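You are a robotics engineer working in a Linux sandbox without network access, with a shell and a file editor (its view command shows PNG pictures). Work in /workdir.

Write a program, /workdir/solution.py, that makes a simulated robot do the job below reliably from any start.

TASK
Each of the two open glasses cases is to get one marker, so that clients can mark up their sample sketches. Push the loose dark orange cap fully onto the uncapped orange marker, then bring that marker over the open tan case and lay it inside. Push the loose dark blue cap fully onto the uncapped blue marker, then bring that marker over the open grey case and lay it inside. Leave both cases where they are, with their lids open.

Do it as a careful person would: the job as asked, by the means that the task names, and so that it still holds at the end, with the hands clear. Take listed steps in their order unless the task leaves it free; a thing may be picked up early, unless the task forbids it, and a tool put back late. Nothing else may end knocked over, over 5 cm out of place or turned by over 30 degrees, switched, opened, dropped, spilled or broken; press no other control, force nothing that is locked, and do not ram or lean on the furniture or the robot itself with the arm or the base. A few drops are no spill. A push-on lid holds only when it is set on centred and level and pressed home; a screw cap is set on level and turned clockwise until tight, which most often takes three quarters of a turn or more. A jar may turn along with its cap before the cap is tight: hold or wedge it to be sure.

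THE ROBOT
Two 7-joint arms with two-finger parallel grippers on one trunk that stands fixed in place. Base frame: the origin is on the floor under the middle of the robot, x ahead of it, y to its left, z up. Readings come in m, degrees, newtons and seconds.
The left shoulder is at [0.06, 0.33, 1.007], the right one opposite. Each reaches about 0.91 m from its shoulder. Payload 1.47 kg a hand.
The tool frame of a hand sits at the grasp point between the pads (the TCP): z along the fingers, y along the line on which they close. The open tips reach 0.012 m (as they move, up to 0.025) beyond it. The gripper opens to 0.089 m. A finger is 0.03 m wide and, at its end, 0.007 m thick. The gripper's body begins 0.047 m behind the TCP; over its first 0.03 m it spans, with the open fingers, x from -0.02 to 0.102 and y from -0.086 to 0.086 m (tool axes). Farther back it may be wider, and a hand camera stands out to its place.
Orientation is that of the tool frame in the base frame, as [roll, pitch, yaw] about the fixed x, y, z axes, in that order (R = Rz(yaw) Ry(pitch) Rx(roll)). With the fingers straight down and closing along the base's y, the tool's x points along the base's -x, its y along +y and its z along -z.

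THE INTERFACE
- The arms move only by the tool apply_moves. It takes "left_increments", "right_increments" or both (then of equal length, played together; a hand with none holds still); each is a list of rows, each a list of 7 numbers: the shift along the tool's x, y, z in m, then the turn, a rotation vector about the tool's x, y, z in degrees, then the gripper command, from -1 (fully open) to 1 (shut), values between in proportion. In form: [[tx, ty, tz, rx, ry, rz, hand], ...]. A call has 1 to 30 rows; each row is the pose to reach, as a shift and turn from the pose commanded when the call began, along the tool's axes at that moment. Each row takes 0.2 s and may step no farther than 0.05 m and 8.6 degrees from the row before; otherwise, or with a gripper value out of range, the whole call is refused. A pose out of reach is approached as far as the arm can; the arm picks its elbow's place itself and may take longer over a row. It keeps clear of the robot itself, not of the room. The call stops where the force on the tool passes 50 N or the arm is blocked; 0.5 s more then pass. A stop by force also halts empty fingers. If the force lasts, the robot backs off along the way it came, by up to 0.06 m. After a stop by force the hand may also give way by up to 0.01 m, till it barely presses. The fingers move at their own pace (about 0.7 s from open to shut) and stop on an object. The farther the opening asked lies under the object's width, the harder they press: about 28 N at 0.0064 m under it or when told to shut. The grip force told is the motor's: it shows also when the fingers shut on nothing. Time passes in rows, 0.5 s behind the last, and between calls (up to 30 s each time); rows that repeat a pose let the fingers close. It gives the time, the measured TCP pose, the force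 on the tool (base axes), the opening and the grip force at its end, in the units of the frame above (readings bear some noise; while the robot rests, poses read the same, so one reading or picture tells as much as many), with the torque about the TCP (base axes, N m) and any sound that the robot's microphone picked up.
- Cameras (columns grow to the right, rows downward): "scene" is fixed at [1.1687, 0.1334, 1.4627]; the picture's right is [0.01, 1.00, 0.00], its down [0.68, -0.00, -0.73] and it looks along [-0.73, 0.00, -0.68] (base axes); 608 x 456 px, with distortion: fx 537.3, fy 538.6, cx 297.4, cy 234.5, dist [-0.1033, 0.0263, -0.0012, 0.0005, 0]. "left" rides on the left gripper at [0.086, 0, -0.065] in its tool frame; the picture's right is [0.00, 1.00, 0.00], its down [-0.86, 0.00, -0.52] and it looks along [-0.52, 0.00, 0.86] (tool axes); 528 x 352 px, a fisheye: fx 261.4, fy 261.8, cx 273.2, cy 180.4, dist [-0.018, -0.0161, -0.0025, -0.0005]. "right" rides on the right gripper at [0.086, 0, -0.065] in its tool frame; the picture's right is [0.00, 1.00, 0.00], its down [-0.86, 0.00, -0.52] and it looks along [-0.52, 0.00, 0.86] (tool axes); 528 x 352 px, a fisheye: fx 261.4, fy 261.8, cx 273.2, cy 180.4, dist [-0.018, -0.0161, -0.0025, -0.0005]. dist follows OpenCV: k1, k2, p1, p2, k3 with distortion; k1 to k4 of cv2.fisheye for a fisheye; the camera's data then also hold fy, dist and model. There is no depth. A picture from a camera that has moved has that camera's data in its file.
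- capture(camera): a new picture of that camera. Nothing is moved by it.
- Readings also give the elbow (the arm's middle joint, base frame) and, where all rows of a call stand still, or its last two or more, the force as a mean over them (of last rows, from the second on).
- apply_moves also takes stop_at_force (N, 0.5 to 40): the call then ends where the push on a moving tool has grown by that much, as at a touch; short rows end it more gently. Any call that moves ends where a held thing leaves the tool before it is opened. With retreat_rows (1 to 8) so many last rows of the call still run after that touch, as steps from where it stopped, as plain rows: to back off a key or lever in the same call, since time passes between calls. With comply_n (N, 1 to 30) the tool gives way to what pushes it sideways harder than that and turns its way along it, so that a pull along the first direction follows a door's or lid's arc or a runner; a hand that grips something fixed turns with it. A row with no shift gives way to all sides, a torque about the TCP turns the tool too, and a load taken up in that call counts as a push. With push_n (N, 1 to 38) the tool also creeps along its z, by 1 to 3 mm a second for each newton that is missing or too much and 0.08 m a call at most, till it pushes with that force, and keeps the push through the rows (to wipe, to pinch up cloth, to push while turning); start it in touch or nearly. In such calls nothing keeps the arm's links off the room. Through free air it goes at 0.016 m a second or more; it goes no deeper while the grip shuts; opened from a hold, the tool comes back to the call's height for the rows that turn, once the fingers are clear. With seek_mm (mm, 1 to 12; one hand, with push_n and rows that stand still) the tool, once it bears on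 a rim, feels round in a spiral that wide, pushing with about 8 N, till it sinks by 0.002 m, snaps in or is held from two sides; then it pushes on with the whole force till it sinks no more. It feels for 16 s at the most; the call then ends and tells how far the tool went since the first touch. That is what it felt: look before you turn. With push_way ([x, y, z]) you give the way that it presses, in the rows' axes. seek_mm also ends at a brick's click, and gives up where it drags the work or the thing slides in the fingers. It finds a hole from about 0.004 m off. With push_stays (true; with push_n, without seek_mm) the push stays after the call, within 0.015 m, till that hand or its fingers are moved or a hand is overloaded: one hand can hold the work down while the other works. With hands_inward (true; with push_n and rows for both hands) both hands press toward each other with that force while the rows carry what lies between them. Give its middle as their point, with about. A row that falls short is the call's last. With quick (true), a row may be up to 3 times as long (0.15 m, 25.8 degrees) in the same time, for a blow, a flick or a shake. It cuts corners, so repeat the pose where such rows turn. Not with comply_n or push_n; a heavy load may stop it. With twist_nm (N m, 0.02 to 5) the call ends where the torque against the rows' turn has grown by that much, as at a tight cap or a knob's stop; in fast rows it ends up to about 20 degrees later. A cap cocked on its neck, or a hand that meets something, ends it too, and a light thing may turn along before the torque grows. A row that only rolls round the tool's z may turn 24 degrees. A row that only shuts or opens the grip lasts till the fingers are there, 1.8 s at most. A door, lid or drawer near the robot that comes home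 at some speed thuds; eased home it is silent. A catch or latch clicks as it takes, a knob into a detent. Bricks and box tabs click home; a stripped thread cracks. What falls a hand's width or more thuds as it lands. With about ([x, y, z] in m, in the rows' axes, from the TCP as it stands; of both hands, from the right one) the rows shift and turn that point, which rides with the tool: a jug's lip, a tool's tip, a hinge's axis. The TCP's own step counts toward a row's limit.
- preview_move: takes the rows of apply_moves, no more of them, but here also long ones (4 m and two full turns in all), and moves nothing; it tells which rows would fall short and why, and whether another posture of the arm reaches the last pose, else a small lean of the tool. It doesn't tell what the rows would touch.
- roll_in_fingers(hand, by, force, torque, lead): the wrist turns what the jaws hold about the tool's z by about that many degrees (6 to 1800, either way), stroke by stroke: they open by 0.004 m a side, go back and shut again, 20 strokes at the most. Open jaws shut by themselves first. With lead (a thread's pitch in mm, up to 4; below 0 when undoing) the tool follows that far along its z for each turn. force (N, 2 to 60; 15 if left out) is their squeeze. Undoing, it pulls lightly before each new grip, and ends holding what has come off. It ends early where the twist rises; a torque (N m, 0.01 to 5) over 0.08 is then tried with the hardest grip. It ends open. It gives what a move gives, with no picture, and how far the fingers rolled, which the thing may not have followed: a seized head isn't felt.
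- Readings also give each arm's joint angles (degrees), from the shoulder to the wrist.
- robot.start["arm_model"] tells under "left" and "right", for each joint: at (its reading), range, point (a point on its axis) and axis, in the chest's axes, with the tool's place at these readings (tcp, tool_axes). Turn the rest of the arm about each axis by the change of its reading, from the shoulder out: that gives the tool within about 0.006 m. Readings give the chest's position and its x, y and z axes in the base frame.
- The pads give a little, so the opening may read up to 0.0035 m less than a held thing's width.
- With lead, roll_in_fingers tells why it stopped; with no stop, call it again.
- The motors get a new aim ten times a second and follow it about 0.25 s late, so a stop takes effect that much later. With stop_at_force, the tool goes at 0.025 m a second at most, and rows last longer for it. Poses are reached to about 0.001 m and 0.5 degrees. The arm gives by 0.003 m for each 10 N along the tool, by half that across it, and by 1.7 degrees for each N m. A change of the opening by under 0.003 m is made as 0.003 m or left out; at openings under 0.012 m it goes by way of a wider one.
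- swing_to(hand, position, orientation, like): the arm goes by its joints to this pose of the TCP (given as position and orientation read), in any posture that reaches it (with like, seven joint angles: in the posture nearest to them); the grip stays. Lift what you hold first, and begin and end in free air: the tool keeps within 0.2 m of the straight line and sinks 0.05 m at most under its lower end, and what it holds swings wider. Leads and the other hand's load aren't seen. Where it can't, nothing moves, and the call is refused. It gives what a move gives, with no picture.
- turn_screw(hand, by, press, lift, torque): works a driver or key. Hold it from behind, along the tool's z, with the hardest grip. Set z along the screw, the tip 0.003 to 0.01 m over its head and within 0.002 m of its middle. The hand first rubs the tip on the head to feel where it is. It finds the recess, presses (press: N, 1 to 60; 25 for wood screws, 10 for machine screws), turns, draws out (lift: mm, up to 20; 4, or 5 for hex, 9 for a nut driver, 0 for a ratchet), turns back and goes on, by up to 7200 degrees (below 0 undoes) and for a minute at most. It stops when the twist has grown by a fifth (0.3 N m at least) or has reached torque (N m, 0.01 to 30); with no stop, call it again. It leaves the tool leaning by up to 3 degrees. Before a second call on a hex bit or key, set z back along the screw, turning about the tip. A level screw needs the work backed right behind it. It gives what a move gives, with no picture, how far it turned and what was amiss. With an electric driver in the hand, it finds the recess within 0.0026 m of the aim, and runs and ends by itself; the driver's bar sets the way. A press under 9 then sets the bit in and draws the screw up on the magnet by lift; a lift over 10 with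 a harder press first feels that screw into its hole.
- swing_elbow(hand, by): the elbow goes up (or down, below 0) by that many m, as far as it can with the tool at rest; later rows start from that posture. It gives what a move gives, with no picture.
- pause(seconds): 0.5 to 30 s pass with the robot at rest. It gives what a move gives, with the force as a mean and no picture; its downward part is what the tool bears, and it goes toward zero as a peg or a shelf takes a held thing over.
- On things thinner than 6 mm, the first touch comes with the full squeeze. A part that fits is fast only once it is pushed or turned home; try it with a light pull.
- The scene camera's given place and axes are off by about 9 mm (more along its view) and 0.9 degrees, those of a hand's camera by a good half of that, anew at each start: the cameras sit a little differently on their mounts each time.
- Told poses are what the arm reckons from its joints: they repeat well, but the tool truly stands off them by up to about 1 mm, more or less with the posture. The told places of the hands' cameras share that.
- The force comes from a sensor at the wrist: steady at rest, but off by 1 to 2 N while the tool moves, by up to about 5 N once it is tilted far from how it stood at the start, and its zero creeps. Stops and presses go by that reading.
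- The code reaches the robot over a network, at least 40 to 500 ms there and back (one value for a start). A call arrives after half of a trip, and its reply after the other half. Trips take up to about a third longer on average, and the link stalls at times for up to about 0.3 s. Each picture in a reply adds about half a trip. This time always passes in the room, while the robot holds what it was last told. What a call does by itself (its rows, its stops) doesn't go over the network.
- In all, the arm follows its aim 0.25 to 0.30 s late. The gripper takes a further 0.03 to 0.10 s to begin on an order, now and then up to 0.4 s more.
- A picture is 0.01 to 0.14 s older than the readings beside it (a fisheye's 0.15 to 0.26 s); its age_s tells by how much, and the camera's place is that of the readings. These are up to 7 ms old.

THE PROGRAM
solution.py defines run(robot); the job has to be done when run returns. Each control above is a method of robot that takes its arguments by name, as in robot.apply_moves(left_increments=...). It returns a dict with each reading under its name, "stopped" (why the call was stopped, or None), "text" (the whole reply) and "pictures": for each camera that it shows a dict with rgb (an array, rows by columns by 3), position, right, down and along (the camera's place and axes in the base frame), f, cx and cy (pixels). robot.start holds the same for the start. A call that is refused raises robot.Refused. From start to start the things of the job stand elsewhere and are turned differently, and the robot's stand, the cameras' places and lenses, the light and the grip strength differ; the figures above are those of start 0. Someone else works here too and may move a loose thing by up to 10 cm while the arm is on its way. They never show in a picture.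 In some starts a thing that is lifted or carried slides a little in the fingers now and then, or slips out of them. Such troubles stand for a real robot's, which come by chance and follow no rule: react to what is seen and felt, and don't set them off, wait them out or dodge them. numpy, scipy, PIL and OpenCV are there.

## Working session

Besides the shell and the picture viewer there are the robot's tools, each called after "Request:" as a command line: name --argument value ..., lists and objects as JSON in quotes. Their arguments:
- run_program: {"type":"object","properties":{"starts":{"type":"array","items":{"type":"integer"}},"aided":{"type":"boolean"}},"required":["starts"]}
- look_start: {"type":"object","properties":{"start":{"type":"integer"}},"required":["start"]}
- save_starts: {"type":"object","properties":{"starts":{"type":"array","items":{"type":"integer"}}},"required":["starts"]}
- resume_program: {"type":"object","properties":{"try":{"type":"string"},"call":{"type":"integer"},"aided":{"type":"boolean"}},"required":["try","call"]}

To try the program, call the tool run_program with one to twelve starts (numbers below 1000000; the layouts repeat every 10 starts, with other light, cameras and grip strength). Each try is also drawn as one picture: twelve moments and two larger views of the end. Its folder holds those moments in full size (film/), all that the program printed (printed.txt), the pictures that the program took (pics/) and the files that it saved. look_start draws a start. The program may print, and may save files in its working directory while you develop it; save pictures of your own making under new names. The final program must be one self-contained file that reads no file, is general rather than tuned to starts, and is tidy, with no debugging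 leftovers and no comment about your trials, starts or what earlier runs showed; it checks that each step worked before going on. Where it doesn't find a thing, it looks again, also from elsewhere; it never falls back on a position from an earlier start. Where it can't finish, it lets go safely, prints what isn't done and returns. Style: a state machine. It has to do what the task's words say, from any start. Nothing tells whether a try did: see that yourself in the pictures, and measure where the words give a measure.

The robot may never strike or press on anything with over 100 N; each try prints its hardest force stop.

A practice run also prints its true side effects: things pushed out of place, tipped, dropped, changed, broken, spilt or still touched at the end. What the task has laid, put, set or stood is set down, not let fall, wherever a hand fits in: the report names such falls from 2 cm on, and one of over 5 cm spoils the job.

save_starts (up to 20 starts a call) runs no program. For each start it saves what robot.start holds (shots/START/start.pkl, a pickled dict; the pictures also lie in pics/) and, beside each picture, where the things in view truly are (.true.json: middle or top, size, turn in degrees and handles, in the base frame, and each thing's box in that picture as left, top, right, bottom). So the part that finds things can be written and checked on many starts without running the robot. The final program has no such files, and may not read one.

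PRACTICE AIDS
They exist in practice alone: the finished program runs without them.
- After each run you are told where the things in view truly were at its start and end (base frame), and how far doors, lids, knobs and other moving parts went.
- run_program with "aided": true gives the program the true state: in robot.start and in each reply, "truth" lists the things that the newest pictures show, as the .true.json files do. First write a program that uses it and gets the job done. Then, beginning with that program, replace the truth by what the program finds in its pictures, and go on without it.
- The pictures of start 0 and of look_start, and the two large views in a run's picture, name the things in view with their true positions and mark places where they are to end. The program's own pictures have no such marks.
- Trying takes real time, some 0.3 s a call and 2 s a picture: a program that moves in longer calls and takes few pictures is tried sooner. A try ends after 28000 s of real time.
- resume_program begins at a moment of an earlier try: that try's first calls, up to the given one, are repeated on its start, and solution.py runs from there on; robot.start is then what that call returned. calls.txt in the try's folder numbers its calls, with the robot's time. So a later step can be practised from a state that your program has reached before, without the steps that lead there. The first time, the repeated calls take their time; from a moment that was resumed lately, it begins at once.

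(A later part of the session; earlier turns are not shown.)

```bash
cd /workdir && cat src/50_eyes.py dev/spy.py dev/util.py dev/truthparts.py dev/s.sh dev/plan_test.py dev/stub_eyes.py
```

```text
# ---------------------------------------------------------------- finding things

@lru_cache(maxsize=None)
def stencil(length, width, yaw, flank):
    """A filter for a blob of this size and heading: its mean, less that of its surround."""
    reach = int((np.hypot(length, width) / 2 + 2 * flank) / MAP_STEP) + 1
    x, y = np.mgrid[-reach:reach + 1, -reach:reach + 1] * MAP_STEP
    c, s, _ = heading(yaw)
    beyond = np.maximum(abs(x * c + y * s) - length / 2, abs(y * c - x * s) - width / 2)
    core, surround = ramp(beyond, 0.0015, -0.0015), (beyond > 0.003) & (beyond < 0.003 + flank)
    return (core / core.sum() - 0.8 * surround / surround.sum()).astype(np.float32)


def peaks(picture, length, width, yaws, count, least):
    """The best places and headings of such a blob on a map."""
    layers = np.array([cv2.filter2D(picture, -1, stencil(length, width, yaw, 0.008), borderType=cv2.BORDER_CONSTANT)
                       for yaw in yaws])
    best = layers.max(0)
    for _ in range(count):
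        row, column = np.unravel_index(best.argmax(), best.shape)
        if best[row, column] < least:
            return
        yield MAP_LOW + MAP_STEP * np.array([row, column]), yaws[layers[:, row, column].argmax()]
        cv2.circle(best, (int(column), int(row)), int(max(0.012, length / 6) / MAP_STEP), 0.0, -1)


def freedom_of(thing, along, aside, degrees, airborne=False):
    """The twists by which a fit may move a thing: on the table, or also off it."""
    upright = isinstance(thing, Part) and thing.upright
    ahead = heading(0 if upright else bearing(thing.frame[:3, 0 if isinstance(thing, Case) else 2]))
    side, none = cross(UP, ahead), np.zeros(3)
    rows = [(ahead * (aside if upright else along), none), (side * aside, none)]
    rows += [] if upright else [(none, UP * np.radians(degrees))]
    rows += [(UP * aside, none), (none, side * np.radians(degrees))] if airborne else []
    return np.array(rows).reshape(-1, 6)


class Eyes:
    """Keeps the world's belief in step with what the hand cameras show."""

    def __init__(self, arms, world):
        self.arms, self.world = arms, world
        self.mounts, self.wood = {}, {}
        self.faith = Counter()

    def view(self, hand, picture):
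        blockers = [box.moved(self.arms.tool(h)) for h in HANDS
                    for box in (gripper_boxes if h == hand else hand_boxes)(self.arms.width(h))]
        view = View(picture, hand, self.arms.tool(hand), blockers)
        return self.prepared(view) if self.mounts else view

    def prepared(self, view):
        return view.mounted(self.mounts[view.hand]).tell_colours(self.wood[view.hand])

    def look(self, hand):
        return self.view(hand, self.arms.picture(hand))

    def calibrate(self, views):
        """Find the cameras' mounts, their colour of wood and the table's height."""
        self.mounts, self.world.table = calibrate(views, 0.01)
        if abs(self.world.table - TABLE_HEIGHT) < TABLE_DOUBT:
            self.mounts, self.world.table = calibrate(views, 1e-6)
        for hand in HANDS:
            self.wood[hand] = np.median(np.vstack([v.rgb[v.wood > 0] for v in views if v.hand == hand]), axis=0)
        for view in views:
            self.prepared(view)

    def map_table(self, views):
        """Note how far each point of the table is from its edge and from any strange thing on it."""
        grid = plane(MAP_LOW, MAP_HIGH, MAP_STEP, self.world.table)
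        bare = np.zeros(grid.shape[:2], bool)
        for view in views:
            pixels = view.project(grid)
            bare |= view.inside(pixels) & view.steep(grid, 0.3) & (sample(view.wood, pixels) > 0.5)
        for thing in (*self.world.cases.values(), *self.world.loose.values()):
            for box in thing.boxes():
                bare |= box.distance(grid) < (0.04 if isinstance(thing, Case) else 0.02)
        bare = cv2.medianBlur(bare.astype(np.uint8), 5)
        self.world.space = cv2.distanceTransform(bare, cv2.DIST_L2, 5) * MAP_STEP

    def in_the_way(self, key):
        """Boxes of all else that may hide this thing."""
        boxes = [box for other, part in self.world.loose.items() if other != key for box in part.boxes()]
        boxes += [box for hand, part in self.world.held.items() if part and World.key(part) != key
                  for box in part.moved(self.arms.tool(hand)).boxes()]
        boxes = [Box(box.frame, box.half - (0.001, 0.001, 0.003)) for box in boxes]
        return boxes + [box for colour, case in self.world.cases.items() if (colour, "case") != key for box in case.boxes()]

    def near(self, thing, views):
        return [view for view in views if np.linalg.norm(thing.middle - view.eye) < SIGHT]

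    def matched(self, key, thing, views, leeway):
        """The best fit of the thing near this pose: at rest on the floor or, for a marker, propped up."""
        views, boxes = self.near(thing, views), self.in_the_way(key)
        if not views:
            return Match(thing, 0.0, 0.0, 0.0)
        rest = thing if isinstance(thing, Case) else self.world.resting(thing)
        best = judge(fit(rest, views, boxes, freedom_of(rest, *leeway)), views, boxes)
        if key[1] == "marker" and best.edges < SURE and self.world.may_be_propped(thing):
            propped = judge(fit(thing, views, boxes, freedom_of(thing, 0.012, 0.012, 10, True)), views, boxes)
            heights = propped.thing.at(np.array([0, thing.length]))[:, 2] - self.world.table - RADIUS
            if propped.edges > best.edges + 0.1 and heights.max() > 0.005 and heights.min() > -0.006:
                return propped
        return best

    def paint_map(self, views, paint, height):
        """How much of a paint the views show at each point of a level plane."""
        grid = plane(MAP_LOW, MAP_HIGH, MAP_STEP, self.world.table + height)
        total, count = np.zeros((2, *grid.shape[:2]), np.float32)
        for view in views:
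            low, high = (np.clip((view.eye[:2] + k * 0.3 - MAP_LOW) / MAP_STEP, 0, None).astype(int) for k in (-1, 1))
            window = np.s_[low[0]:high[0], low[1]:high[1]]
            if grid[window].size:
                pixels = view.project(grid[window])
                seen = view.inside(pixels) & view.steep(grid[window], 0.3) & (sample(view.hands, pixels) == 0)
                total[window] += seen * sample(np.ascontiguousarray(view.paint[..., PAINTS.index(paint)]), pixels)
                count[window] += seen
        return total / np.maximum(count, 1)

    def guesses(self, key, views):
        """Rough poses at which the paint of this thing shows."""
        colour, name = key
        if name == "case":
            picture = self.paint_map(views, "lining", CASE_RIM)
            for spot, yaw in peaks(picture, *np.multiply(2, CASE_INNER), range(0, 180, 10), 6, 0.3):
                yield from (Case(colour, pose([*spot, self.world.table], turn(UP * (yaw + k)))) for k in (0, 180))
            return
        kind = "capped" if colour in self.world.capped else name
        paint = "dark " + colour if kind == "cap" else colour
        length = LENGTH[kind] if kind == "cap" else MARKER_LENGTH
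        for height in (RADIUS,) if kind == "cap" else (RADIUS, CASE_RIM):
            picture = self.paint_map(views, paint, height)
            if kind != "cap":
                picture += self.paint_map(views, "dark " + colour, height) * (0.5 if kind == "capped" else 0.2)
            for spot, yaw in peaks(picture, length, 0.011, range(0, 180, 15 if kind == "cap" else 6), 3, 0.2):
                for way in (1, -1):
                    yield Part.around(kind, colour, [*spot, self.world.table + height], way * heading(yaw))
        if kind == "cap":
            picture = np.mean([self.paint_map(views, paint, height) for height in (0.004, 0.02, 0.035)], axis=0)
            for spot, _ in peaks(picture, 0.009, 0.009, [0], 3, 0.25):
                for way in (1, -1):
                    yield Part.around(kind, colour, [*spot, self.world.table + CAP_LENGTH / 2], way * UP)

    def shell_colour(self, case, views):
        """Tan or grey, by the outside of the walls that face the cameras; None if too little of them shows."""
        points, outward = rounded(CASE_OUTER, CASE_CORNER)
        warmth = []
        for view, frame in itertools.product(views, (shifted(case.frame, UP * (CASE_RIM - 0.012)), case.lid_frame)):
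            wall = apply(frame, points + UP * 0.006)
            rays = view.eye - wall
            facing = (rays * (outward @ frame[:3, :3].T)).sum(1) > 0.35 * np.linalg.norm(rays, axis=1)
            facing &= (points[:, 1] < 0.03) & view.shows(wall, self_hiding(case, view.eye))
            warmth += list(sample(view.warmth, view.project(wall))[facing])
        return None if len(warmth) < 6 else "tan" if np.median(warmth) > 0.3 else "grey"

    def is_free(self, key, thing):
        """Whether nothing else is known to be where this thing would be."""
        if isinstance(thing, Case):
            return all(np.linalg.norm(case.middle - thing.middle) > 0.07
                       for colour, case in self.world.cases.items() if colour != key[0])
        core = thing.at(np.linspace(0.85, 1, 3) * CAP_LENGTH if thing.kind == "cap" else np.linspace(0.01, 0.11, 20))
        return clearance(core, self.in_the_way(key)) > 0

    def detect(self, key, views):
        """The best match of this thing anywhere in the views, or None."""
        matches = [self.matched(key, guess, views, SEARCH_LEEWAY[key[1]]) for guess in self.guesses(key, views)]
        matches = [m for m in matches if m.shown > 0.5 and m.paint > 0.4 and m.thing.middle[0] < MAP_HIGH[0]
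                   and self.is_free(key, m.thing)
                   and (key[1] != "case" or self.shell_colour(m.thing, views) == key[0])]
        return max(matches, key=lambda match: match.edges + 0.1 * match.paint, default=None)

    def follow(self, key, thing, views):
        """Refit a known thing. A cap is turned end for end once the looks at it speak for that."""
        match = self.matched(key, thing, views, FOLLOW_LEEWAY)
        if key[1] == "marker" and match.shown > 0.3:
            wide = self.matched(key, thing, views, SEARCH_LEEWAY["marker"])
            return wide if wide.edges > match.edges + 0.04 and wide.shown > match.shown - 0.15 else match
        if key[1] == "cap" and match.shown > 0.7 and match.edges > LIKELY:
            other = self.matched(key, match.thing.reversed(), views, FOLLOW_LEEWAY)
            self.faith[key] = min(self.faith[key] + match.edges - other.edges, 0.5)
            if self.faith[key] < -0.02:
                self.faith[key] *= -1
                return other
        return match

    def doubt(self, thing, views):
        """How far off the best of these views may put a thing."""
        return min(0.012 * np.sum((thing.middle - view.eye) ** 2) / (view.eye[2] - self.world.table) for view in views)

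    def update(self, views):
        """Correct, find or forget each thing that isn't held, as the views show it."""
        for key in self.world.unheld():
            known = self.world.thing(key)
            match = self.follow(key, known, views) if known else Match(None, 0.0, 0.0, 0.0)
            absent = match.shown > 0.6 and (match.edges < ABSENT or match.paint < 0.15)
            if not known or (key[1] != "case" or absent) and (match.shown < 0.3 or match.edges < SURE):
                found = self.detect(key, views)
                if found and self.outdoes(key, found, match, absent or not known):
                    match, absent, self.faith[key] = found, False, 0.0
            if absent:
                self.world.forget(key)
            elif match.shown > 0.3 and match.edges > LIKELY and match.paint > 0.25:
                doubt = self.doubt(match.thing, views) * (1 if match.shown > 0.45 else 2)
                if not known or doubt < 0.003 or separation(known, match.thing) > 2 * doubt:
                    self.world.place(key, match.thing)

    @staticmethod
    def outdoes(key, found, followed, lost):
        """Whether a thing found afresh is to be believed rather than the one followed."""
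        if lost or (followed.shown > 0.3 and followed.edges < LIKELY):
            return found.edges > FOUND[key[1]]
        return found.shown > 0.8 and found.edges > (max(followed.edges + 0.08, FOUND[key[1]]) if followed.shown > 0.3 else SURE)

    def check_grip(self, hand):
        """See whether the held part has slid or swung between the pads."""
        self.regrip(hand, self.look(hand))

    def regrip(self, hand, view):
        part, (x, y, z), none = self.world.held[hand].moved(view.tool), view.tool[:3, :3].T, np.zeros(3)
        freedom = np.array([(x * 0.006, none), (z * 0.005, none), (none, y * np.radians(8))]).reshape(-1, 6)
        before, after = (judge(p, [view], []) for p in (part, fit(part, [view], [], freedom)))
        if after.edges > max(before.edges + 0.1, LIKELY) and separation(part, after.thing) > (0.004 if part.kind == "cap" else 0.002):
            self.world.held[hand] = after.thing.moved(inverse(view.tool))

# ---- development only: record calls, pictures and truth
import pickle, time, traceback
np.set_printoptions(precision=4, suppress=True, linewidth=200)
class Spy:
    def __init__(s,robot):
        s.r=robot; s.start=robot.start; s.Refused=robot.Refused; s.truth=robot.start.get('truth') or []; s.last=robot.start
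        s.pics=[]; s.trace=[]; s.state='start'; s.m=None; s.n=0
        for c in ('left','right'): s.keep(c,robot.start['pictures'][c])
    def tools(s): return {h:pose(s.last[h+'_position'],Rotation.from_euler('xyz',s.last[h+'_orientation'],degrees=True).as_matrix()) for h in HANDS}
    def belief(s):
        if not s.m: return None
        w=s.m.world; f=lambda p: p and (p.kind,p.colour,p.frame.copy())
        return dict(held={h:f(p) for h,p in w.held.items()},loose={k:f(p) for k,p in w.loose.items()},cases={k:c.frame.copy() for k,c in w.cases.items()},table=w.table,mounts=dict(getattr(s.m.eyes,'mounts',{})))
    def keep(s,c,p):
        s.pics.append(dict(cam=c,tag=s.state,pic=p,T=s.tools(),w={h:s.last[h+'_width'] for h in HANDS},truth=s.truth,belief=s.belief(),n=s.n,clock=s.last['clock']))
    def __getattr__(s,name):
        def call(**kw):
            r=getattr(s.r,name)(**kw); s.n+=1
            s.truth=r.get('truth') or []
            if 'left_position' in r:
                s.last=r
                s.trace.append(dict(n=s.n,name=name,state=s.state,clock=r['clock'],T=s.tools(),w={h:r[h+'_width'] for h in HANDS},G={h:r[h+'_gripper_force'] for h in HANDS},F={h:r[h+'_wrist_force'] for h in HANDS},q={h:r[h+'_joint angles'] for h in HANDS},truth=s.truth,stopped=r['stopped'],heard=r.get('heard'),belief=s.belief()))
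                if r['stopped'] or r.get('heard') or 'short' in r['text']: print('   #%d'%s.n,(r['stopped'] or '')[:90],r.get('heard') or '',[l[:150] for l in r['text'].split('\n') if 'short' in l])
            if name=='preview_move' and 'short' in r['text']:
                s.np=getattr(s,'np',0)+1
                if s.np<8: print('   #%d preview'%s.n,r['text'][:4],r['text'].split('(',1)[-1][:80])
            if name=='capture': s.keep(kw['camera'],r['pictures'][kw['camera']])
            return r
        return call
def run(robot):
    import sys; out=sys.stdout; sys.stdout=open('spy.txt','w')
    spy=Spy(robot); m=Machine(spy); spy.m=m; step=m.step
    def traced(state):
        spy.state=state.__name__; t=time.process_time()
        if spy.state!='decide': print('#%d t=%.0f'%(spy.n,spy.last['clock']),spy.state,m.task if spy.state in('take','set_down') else '')
        r=step(state); t=time.process_time()-t
        if t>6: print('   cpu %.1f'%t,spy.state)
        return r
    m.step=traced
    try: m.run()
    except Exception: traceback.print_exc(file=__import__('sys').stdout)
    pickle.dump(dict(pics=spy.pics,trace=spy.trace),open('log.pkl','wb'))

    sys.stdout.close(); sys.stdout=out
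    L=open('spy.txt').read().split('\n'); print([l[:70] for l in L if l and l[0] not in '# '])
import glob,pickle,sys,time,os
exec(''.join(open(f).read() for f in sorted(glob.glob('/workdir/src/*.py'))))
np.set_printoptions(precision=4, suppress=True, linewidth=200)
def mkview(l):
    bl=[b.moved(l['T'][h]) for h in HANDS for b in (gripper_boxes(l['w'][h]) if h==l['cam'] else hand_boxes(l['w'][h]))]
    return View(l['pic'],l['cam'],l['T'][l['cam']],bl)
def canvas(v,k=2): return np.ascontiguousarray(cv2.resize(v.rgb[...,::-1],None,fx=k,fy=k,interpolation=cv2.INTER_CUBIC))
def dots(im,v,P,k=2,col=(0,255,0),px=False):
    for u in (P if px else v.project(P)):
        cv2.circle(im,tuple(int(round(x)) for x in (u+0.5)*k-0.5),0 if k<2 else 1,col,-1)
def wire(im,v,b,k=2,col=(0,255,0)):
    C=np.array(list(itertools.product((-1,1),repeat=3)))
    for i in range(8):
        for j in range(i):
            if abs(C[i]-C[j]).sum()==2:
                P=apply(b.frame,np.linspace(C[i],C[j],12)*b.half)
                cv2.polylines(im,[((v.project(P)+0.5)*k*16).astype(np.int32)],False,col,1,cv2.LINE_AA,4)
def tcase(truth,col,z=0.75):
    t=[x for x in truth if x['name']==col+' case']
    if not t: return None
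    t=t[0]; return Case(col,pose([*t['top'][:2],z],turn([0,0,t['yaw']])))
def grid(ims,n):
    ims=list(ims)
    while len(ims)%n: ims.append(np.zeros_like(ims[0]))
    return np.vstack([np.hstack(ims[i:i+n]) for i in range(0,len(ims),n)])

def load(r):
    r=glob.glob('/workdir/runs/*'+r)[-1]; D=pickle.load(open(r+'/log.pkl','rb')); P=D['pics']
    n=sum(l['tag'] in('start','survey') for l in P); V=[mkview(l) for l in P[:n]]
    if not os.path.exists(r+'/cal.pkl'): pickle.dump(calibrate(V,1e-6),open(r+'/cal.pkl','wb'))
    M,z=pickle.load(open(r+'/cal.pkl','rb'))
    ref={h:np.median(np.vstack([v.rgb[v.wood>0] for v in V if v.hand==h]),0) for h in HANDS}
    return D,lambda i: mkview(P[i]).mounted(M[P[i]['cam']]).tell_colours(ref[P[i]['cam']]),n
def canvas(v,k=2): return np.ascontiguousarray(cv2.resize(v.rgb[...,::-1].astype(np.uint8),None,fx=k,fy=k,interpolation=cv2.INTER_CUBIC))
NAMES={'orange':'carrot orange marker','blue':'harbour blue marker'}
def truth_things(l):
    """things from the truth (centres) and the stub's belief (axes)"""
    tr={t['name']:t for t in l['truth']}; out={}
    for c in('tan','grey'):
        if c+' case' in tr: out[c,'case']=tcase(l['truth'],c)
    B=l['belief'] or dict(held={},loose={})
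    held={(p[1],'cap' if p[0]=='cap' else 'marker'):h for h,p in B['held'].items() if p}
    for c,n in NAMES.items():
        m,k=tr.get(n),tr.get(n+' cap')
        capped=m and k and np.linalg.norm(np.subtract(m['centre'],k['centre']))<0.0645 and abs(m['centre'][2]-k['centre'][2])<0.011 and k['tilt']>20
        bel=B['loose'].get((c,'marker')) or next((p for p in B['held'].values() if p and p[1]==c and p[0]!='cap'),None)
        if bel and bel[0]=='capped' and not k: continue
        for kind,t in(('marker',m),('cap',k)):
            if not t or (c,kind) in held or (capped and (kind=='cap')) or (kind=='cap' and bel and bel[0]=='capped'): continue
            ax=UP if t['tilt']<20 else heading(t['yaw']+90)
            old=B['loose'].get((c,kind))
            if old and t['tilt']>20 and old[2][:3,2]@ax<-0.7: ax=-ax
            if capped: ax=unit(np.subtract(k['centre'],m['centre']))
            out[c,kind]=Part('capped' if capped else kind,c,pose(np.array(t['centre'])-ax*LENGTH[kind]/2,axes_from(ax,[0,1,0])))
    return out,{h:Part(*p) for h,p in B['held'].items() if p}
def draw(im,v,th,boxes,k=2,col=(0,255,0)):
    e=measure(th,[v],boxes,1)
    if e is None: return
    for u,r in zip(v.project(e.points),e.response.max(1)):
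        cv2.circle(im,tuple(int(round(x*16)) for x in (u+0.5)*k-0.5),14,col if r>0.4 else (255,0,255),-1,cv2.LINE_AA,4)
class FakeArms:
    def __init__(s,l): s.l=l
    def tool(s,h): return s.l['T'][h]
    def width(s,h): return s.l['w'][h]
def tmid(l,key,capped):
    tr={t['name']:t for t in l['truth']}
    if key[1]=='case':
        t=tr.get(key[0]+' case'); return t and np.array([*t['top'][:2],0.75])
    t=tr.get(NAMES[key[0]]+(' cap' if key[1]=='cap' else ''))
    return t and np.array(t['centre'])
def err(l,key,th):
    t=tmid(l,key,False)
    if t is None: return np.full(3,np.nan)
    return 1000*((th.middle if key[1]!='marker' else th.at(0.075))-t)
KEYS=[('tan','case'),('grey','case'),('orange','marker'),('blue','marker'),('orange','cap'),('blue','cap')]
#!/bin/bash
for r in "$@"; do echo "== $r"; sed -e "s/('//g; s/', '/ /g; s/', / /g; s/'))//g; s/ t=[0-9]*//; s/; the commanded.*//" runs/*$r/spy.txt | cut -c1-110 | tr -s ' ' | tr '\n' ';' ; echo; done
exec(open('dev/util.py').read())
import json
class R:
    Refused=Exception
    def __init__(s,st): s.start=st
def setup(i):
    st=pickle.load(open(f'shots/{i}/start.pkl','rb')); tr={}
    for f in glob.glob(f'shots/{i}/pics/*.true.json'):
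        for t in json.load(open(f))['things']: tr[t['name']]=t
    A=Arms(R(st)); W=World(); W.table=0.75; P=Planner(A,W)
    for c in('tan','grey'):
        t=tr[c+' glasses case']; W.cases[c]=Case(c,pose([*t['centre'][:2],0.75],turn([0,0,t['yaw']])))
    o=np.array(tr['carrot orange marker']['centre']); o[2]=0
    for c,dm,dc in(('orange',[0,0],[-.015,.08]),('blue',[-.07,-.05],[-.115,.09])):
        W.loose[c,'marker']=Part('marker',c,pose(o+[dm[0]-.075,dm[1],.7576],axes_from([1,0,0],UP)))
        W.loose[c,'cap']=Part('cap',c,pose(o+[*dc,.75]))
    W.centre=np.mean([p.middle for p in W.loose.values()],0); W.front=o[0]-0.27+0.05
    return A,W,P,o
if __name__=='__main__':
  for i in range(10):
    A,W,P,o=setup(i); out='%d o=%s'%(i,o[:2])
    for c,h in(('orange','left'),('blue','right')):
        t=time.time(); m=W.loose[c,'marker']; g=next(P.grasps(h,m),None)
        if not g: h=OTHER[h]; g=next(P.grasps(h,m))
        W.held[h]=m.moved(inverse(g.pose)); del W.loose[c,'marker']
        A.tool=lambda hand: g.lift[-1]
        tool=next(P.set_downs(h)); m=W.held[h].moved(tool); W.held[h]=None; W.loose[c,'marker']=m
        pu=P.pushers(m,0.158,0.003); w=max([x for x in(0,.003,.007,.014) if x==0 or P.workable(m,x)])
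        out+=' | %s %s %s yaw %.0f w %s'%(c,h,np.round(m.middle[:2],2),bearing(m.axis),w)
        if pu: out+=' push '+' '.join('%.0f/%.0f'%(wrap(lean_and_yaw(pu[k][:3,:3])[1]-bearing(m.axis*-OUTWARD[k]*np.sign(m.axis[1]))),np.linalg.norm(lean_and_yaw(pu[k][:3,:3])[0])) for k in HANDS)
        k=W.loose[c,'cap']; h=cap_side(m); g=next(P.grasps(h,k),None)
        if not g: h=OTHER[h]; g=next(P.grasps(h,k),None)
        if g:
            W.held[h]=k.moved(inverse(g.pose)); del W.loose[c,'cap']
            tool=next(P.set_downs(h),None); k=W.held[h].moved(tool); W.held[h]=None
            out+=' cap %s lean %.0f -> %s rise %.0f'%(h,np.linalg.norm(lean_and_yaw(g.pose[:3,:3])[0]),np.round(k.middle[:2],2),np.degrees(np.arcsin(k.axis[2])))
        else: out+=' NOCAP'; del W.loose[c,'cap']
        del W.loose[c,'marker']; out+=' %.1fs'%(time.time()-t)
    print(out)
NAMES={'orange':'carrot orange marker','blue':'harbour blue marker'}
class Eyes:
    def __init__(s,arms,world): s.arms,s.world=arms,world; s.seen={}
    def view(s,hand,pic): return None
    def look(s,hand): s.arms.picture(hand); return None
    def calibrate(s,views): s.world.table=0.75
    def last_seen(s,name): return s.seen.get(name)
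    def update(s,views):
        tr={t['name']:t for t in s.arms.robot.truth}
        for c in('tan','grey'):
            if c+' case' in tr: t=tr[c+' case']; s.world.cases[c]=Case(c,pose([*t['top'][:2],0.75],turn([0,0,t['yaw']])))
        for c,n in NAMES.items():
            m,k=tr.get(n),tr.get(n+' cap')
            capped=s.world.part((c,'marker')) and s.world.part((c,'marker')).kind=='capped'
            for kind,t in(('marker',m),('cap',k)):
                if not t or s.world.holder((c,kind)): continue
                if kind=='cap' and (capped or s.world.part((c,'marker')) and s.world.part((c,'marker')).kind=='capped'): s.world.loose.pop((c,kind),None); continue
                ax=UP if t['tilt']<20 else heading(t['yaw']+90)
                old=s.world.loose.get((c,kind))
                if old and not old.upright and old.axis@ax<-0.7: ax=-ax
                if capped and not k: continue
                if capped: ax=unit(np.subtract(k['centre'],m['centre']))
                cen=np.array(t['centre']); cen[2]=0.7695 if t['tilt']<20 else s.world.floor(cen)+RADIUS
                s.world.loose[c,kind]=Part('capped' if capped else kind,c,pose(cen-ax*LENGTH[kind]/2,axes_from(ax,[0,1,0])))
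    def check_grip(s,h): s.look(h)
```

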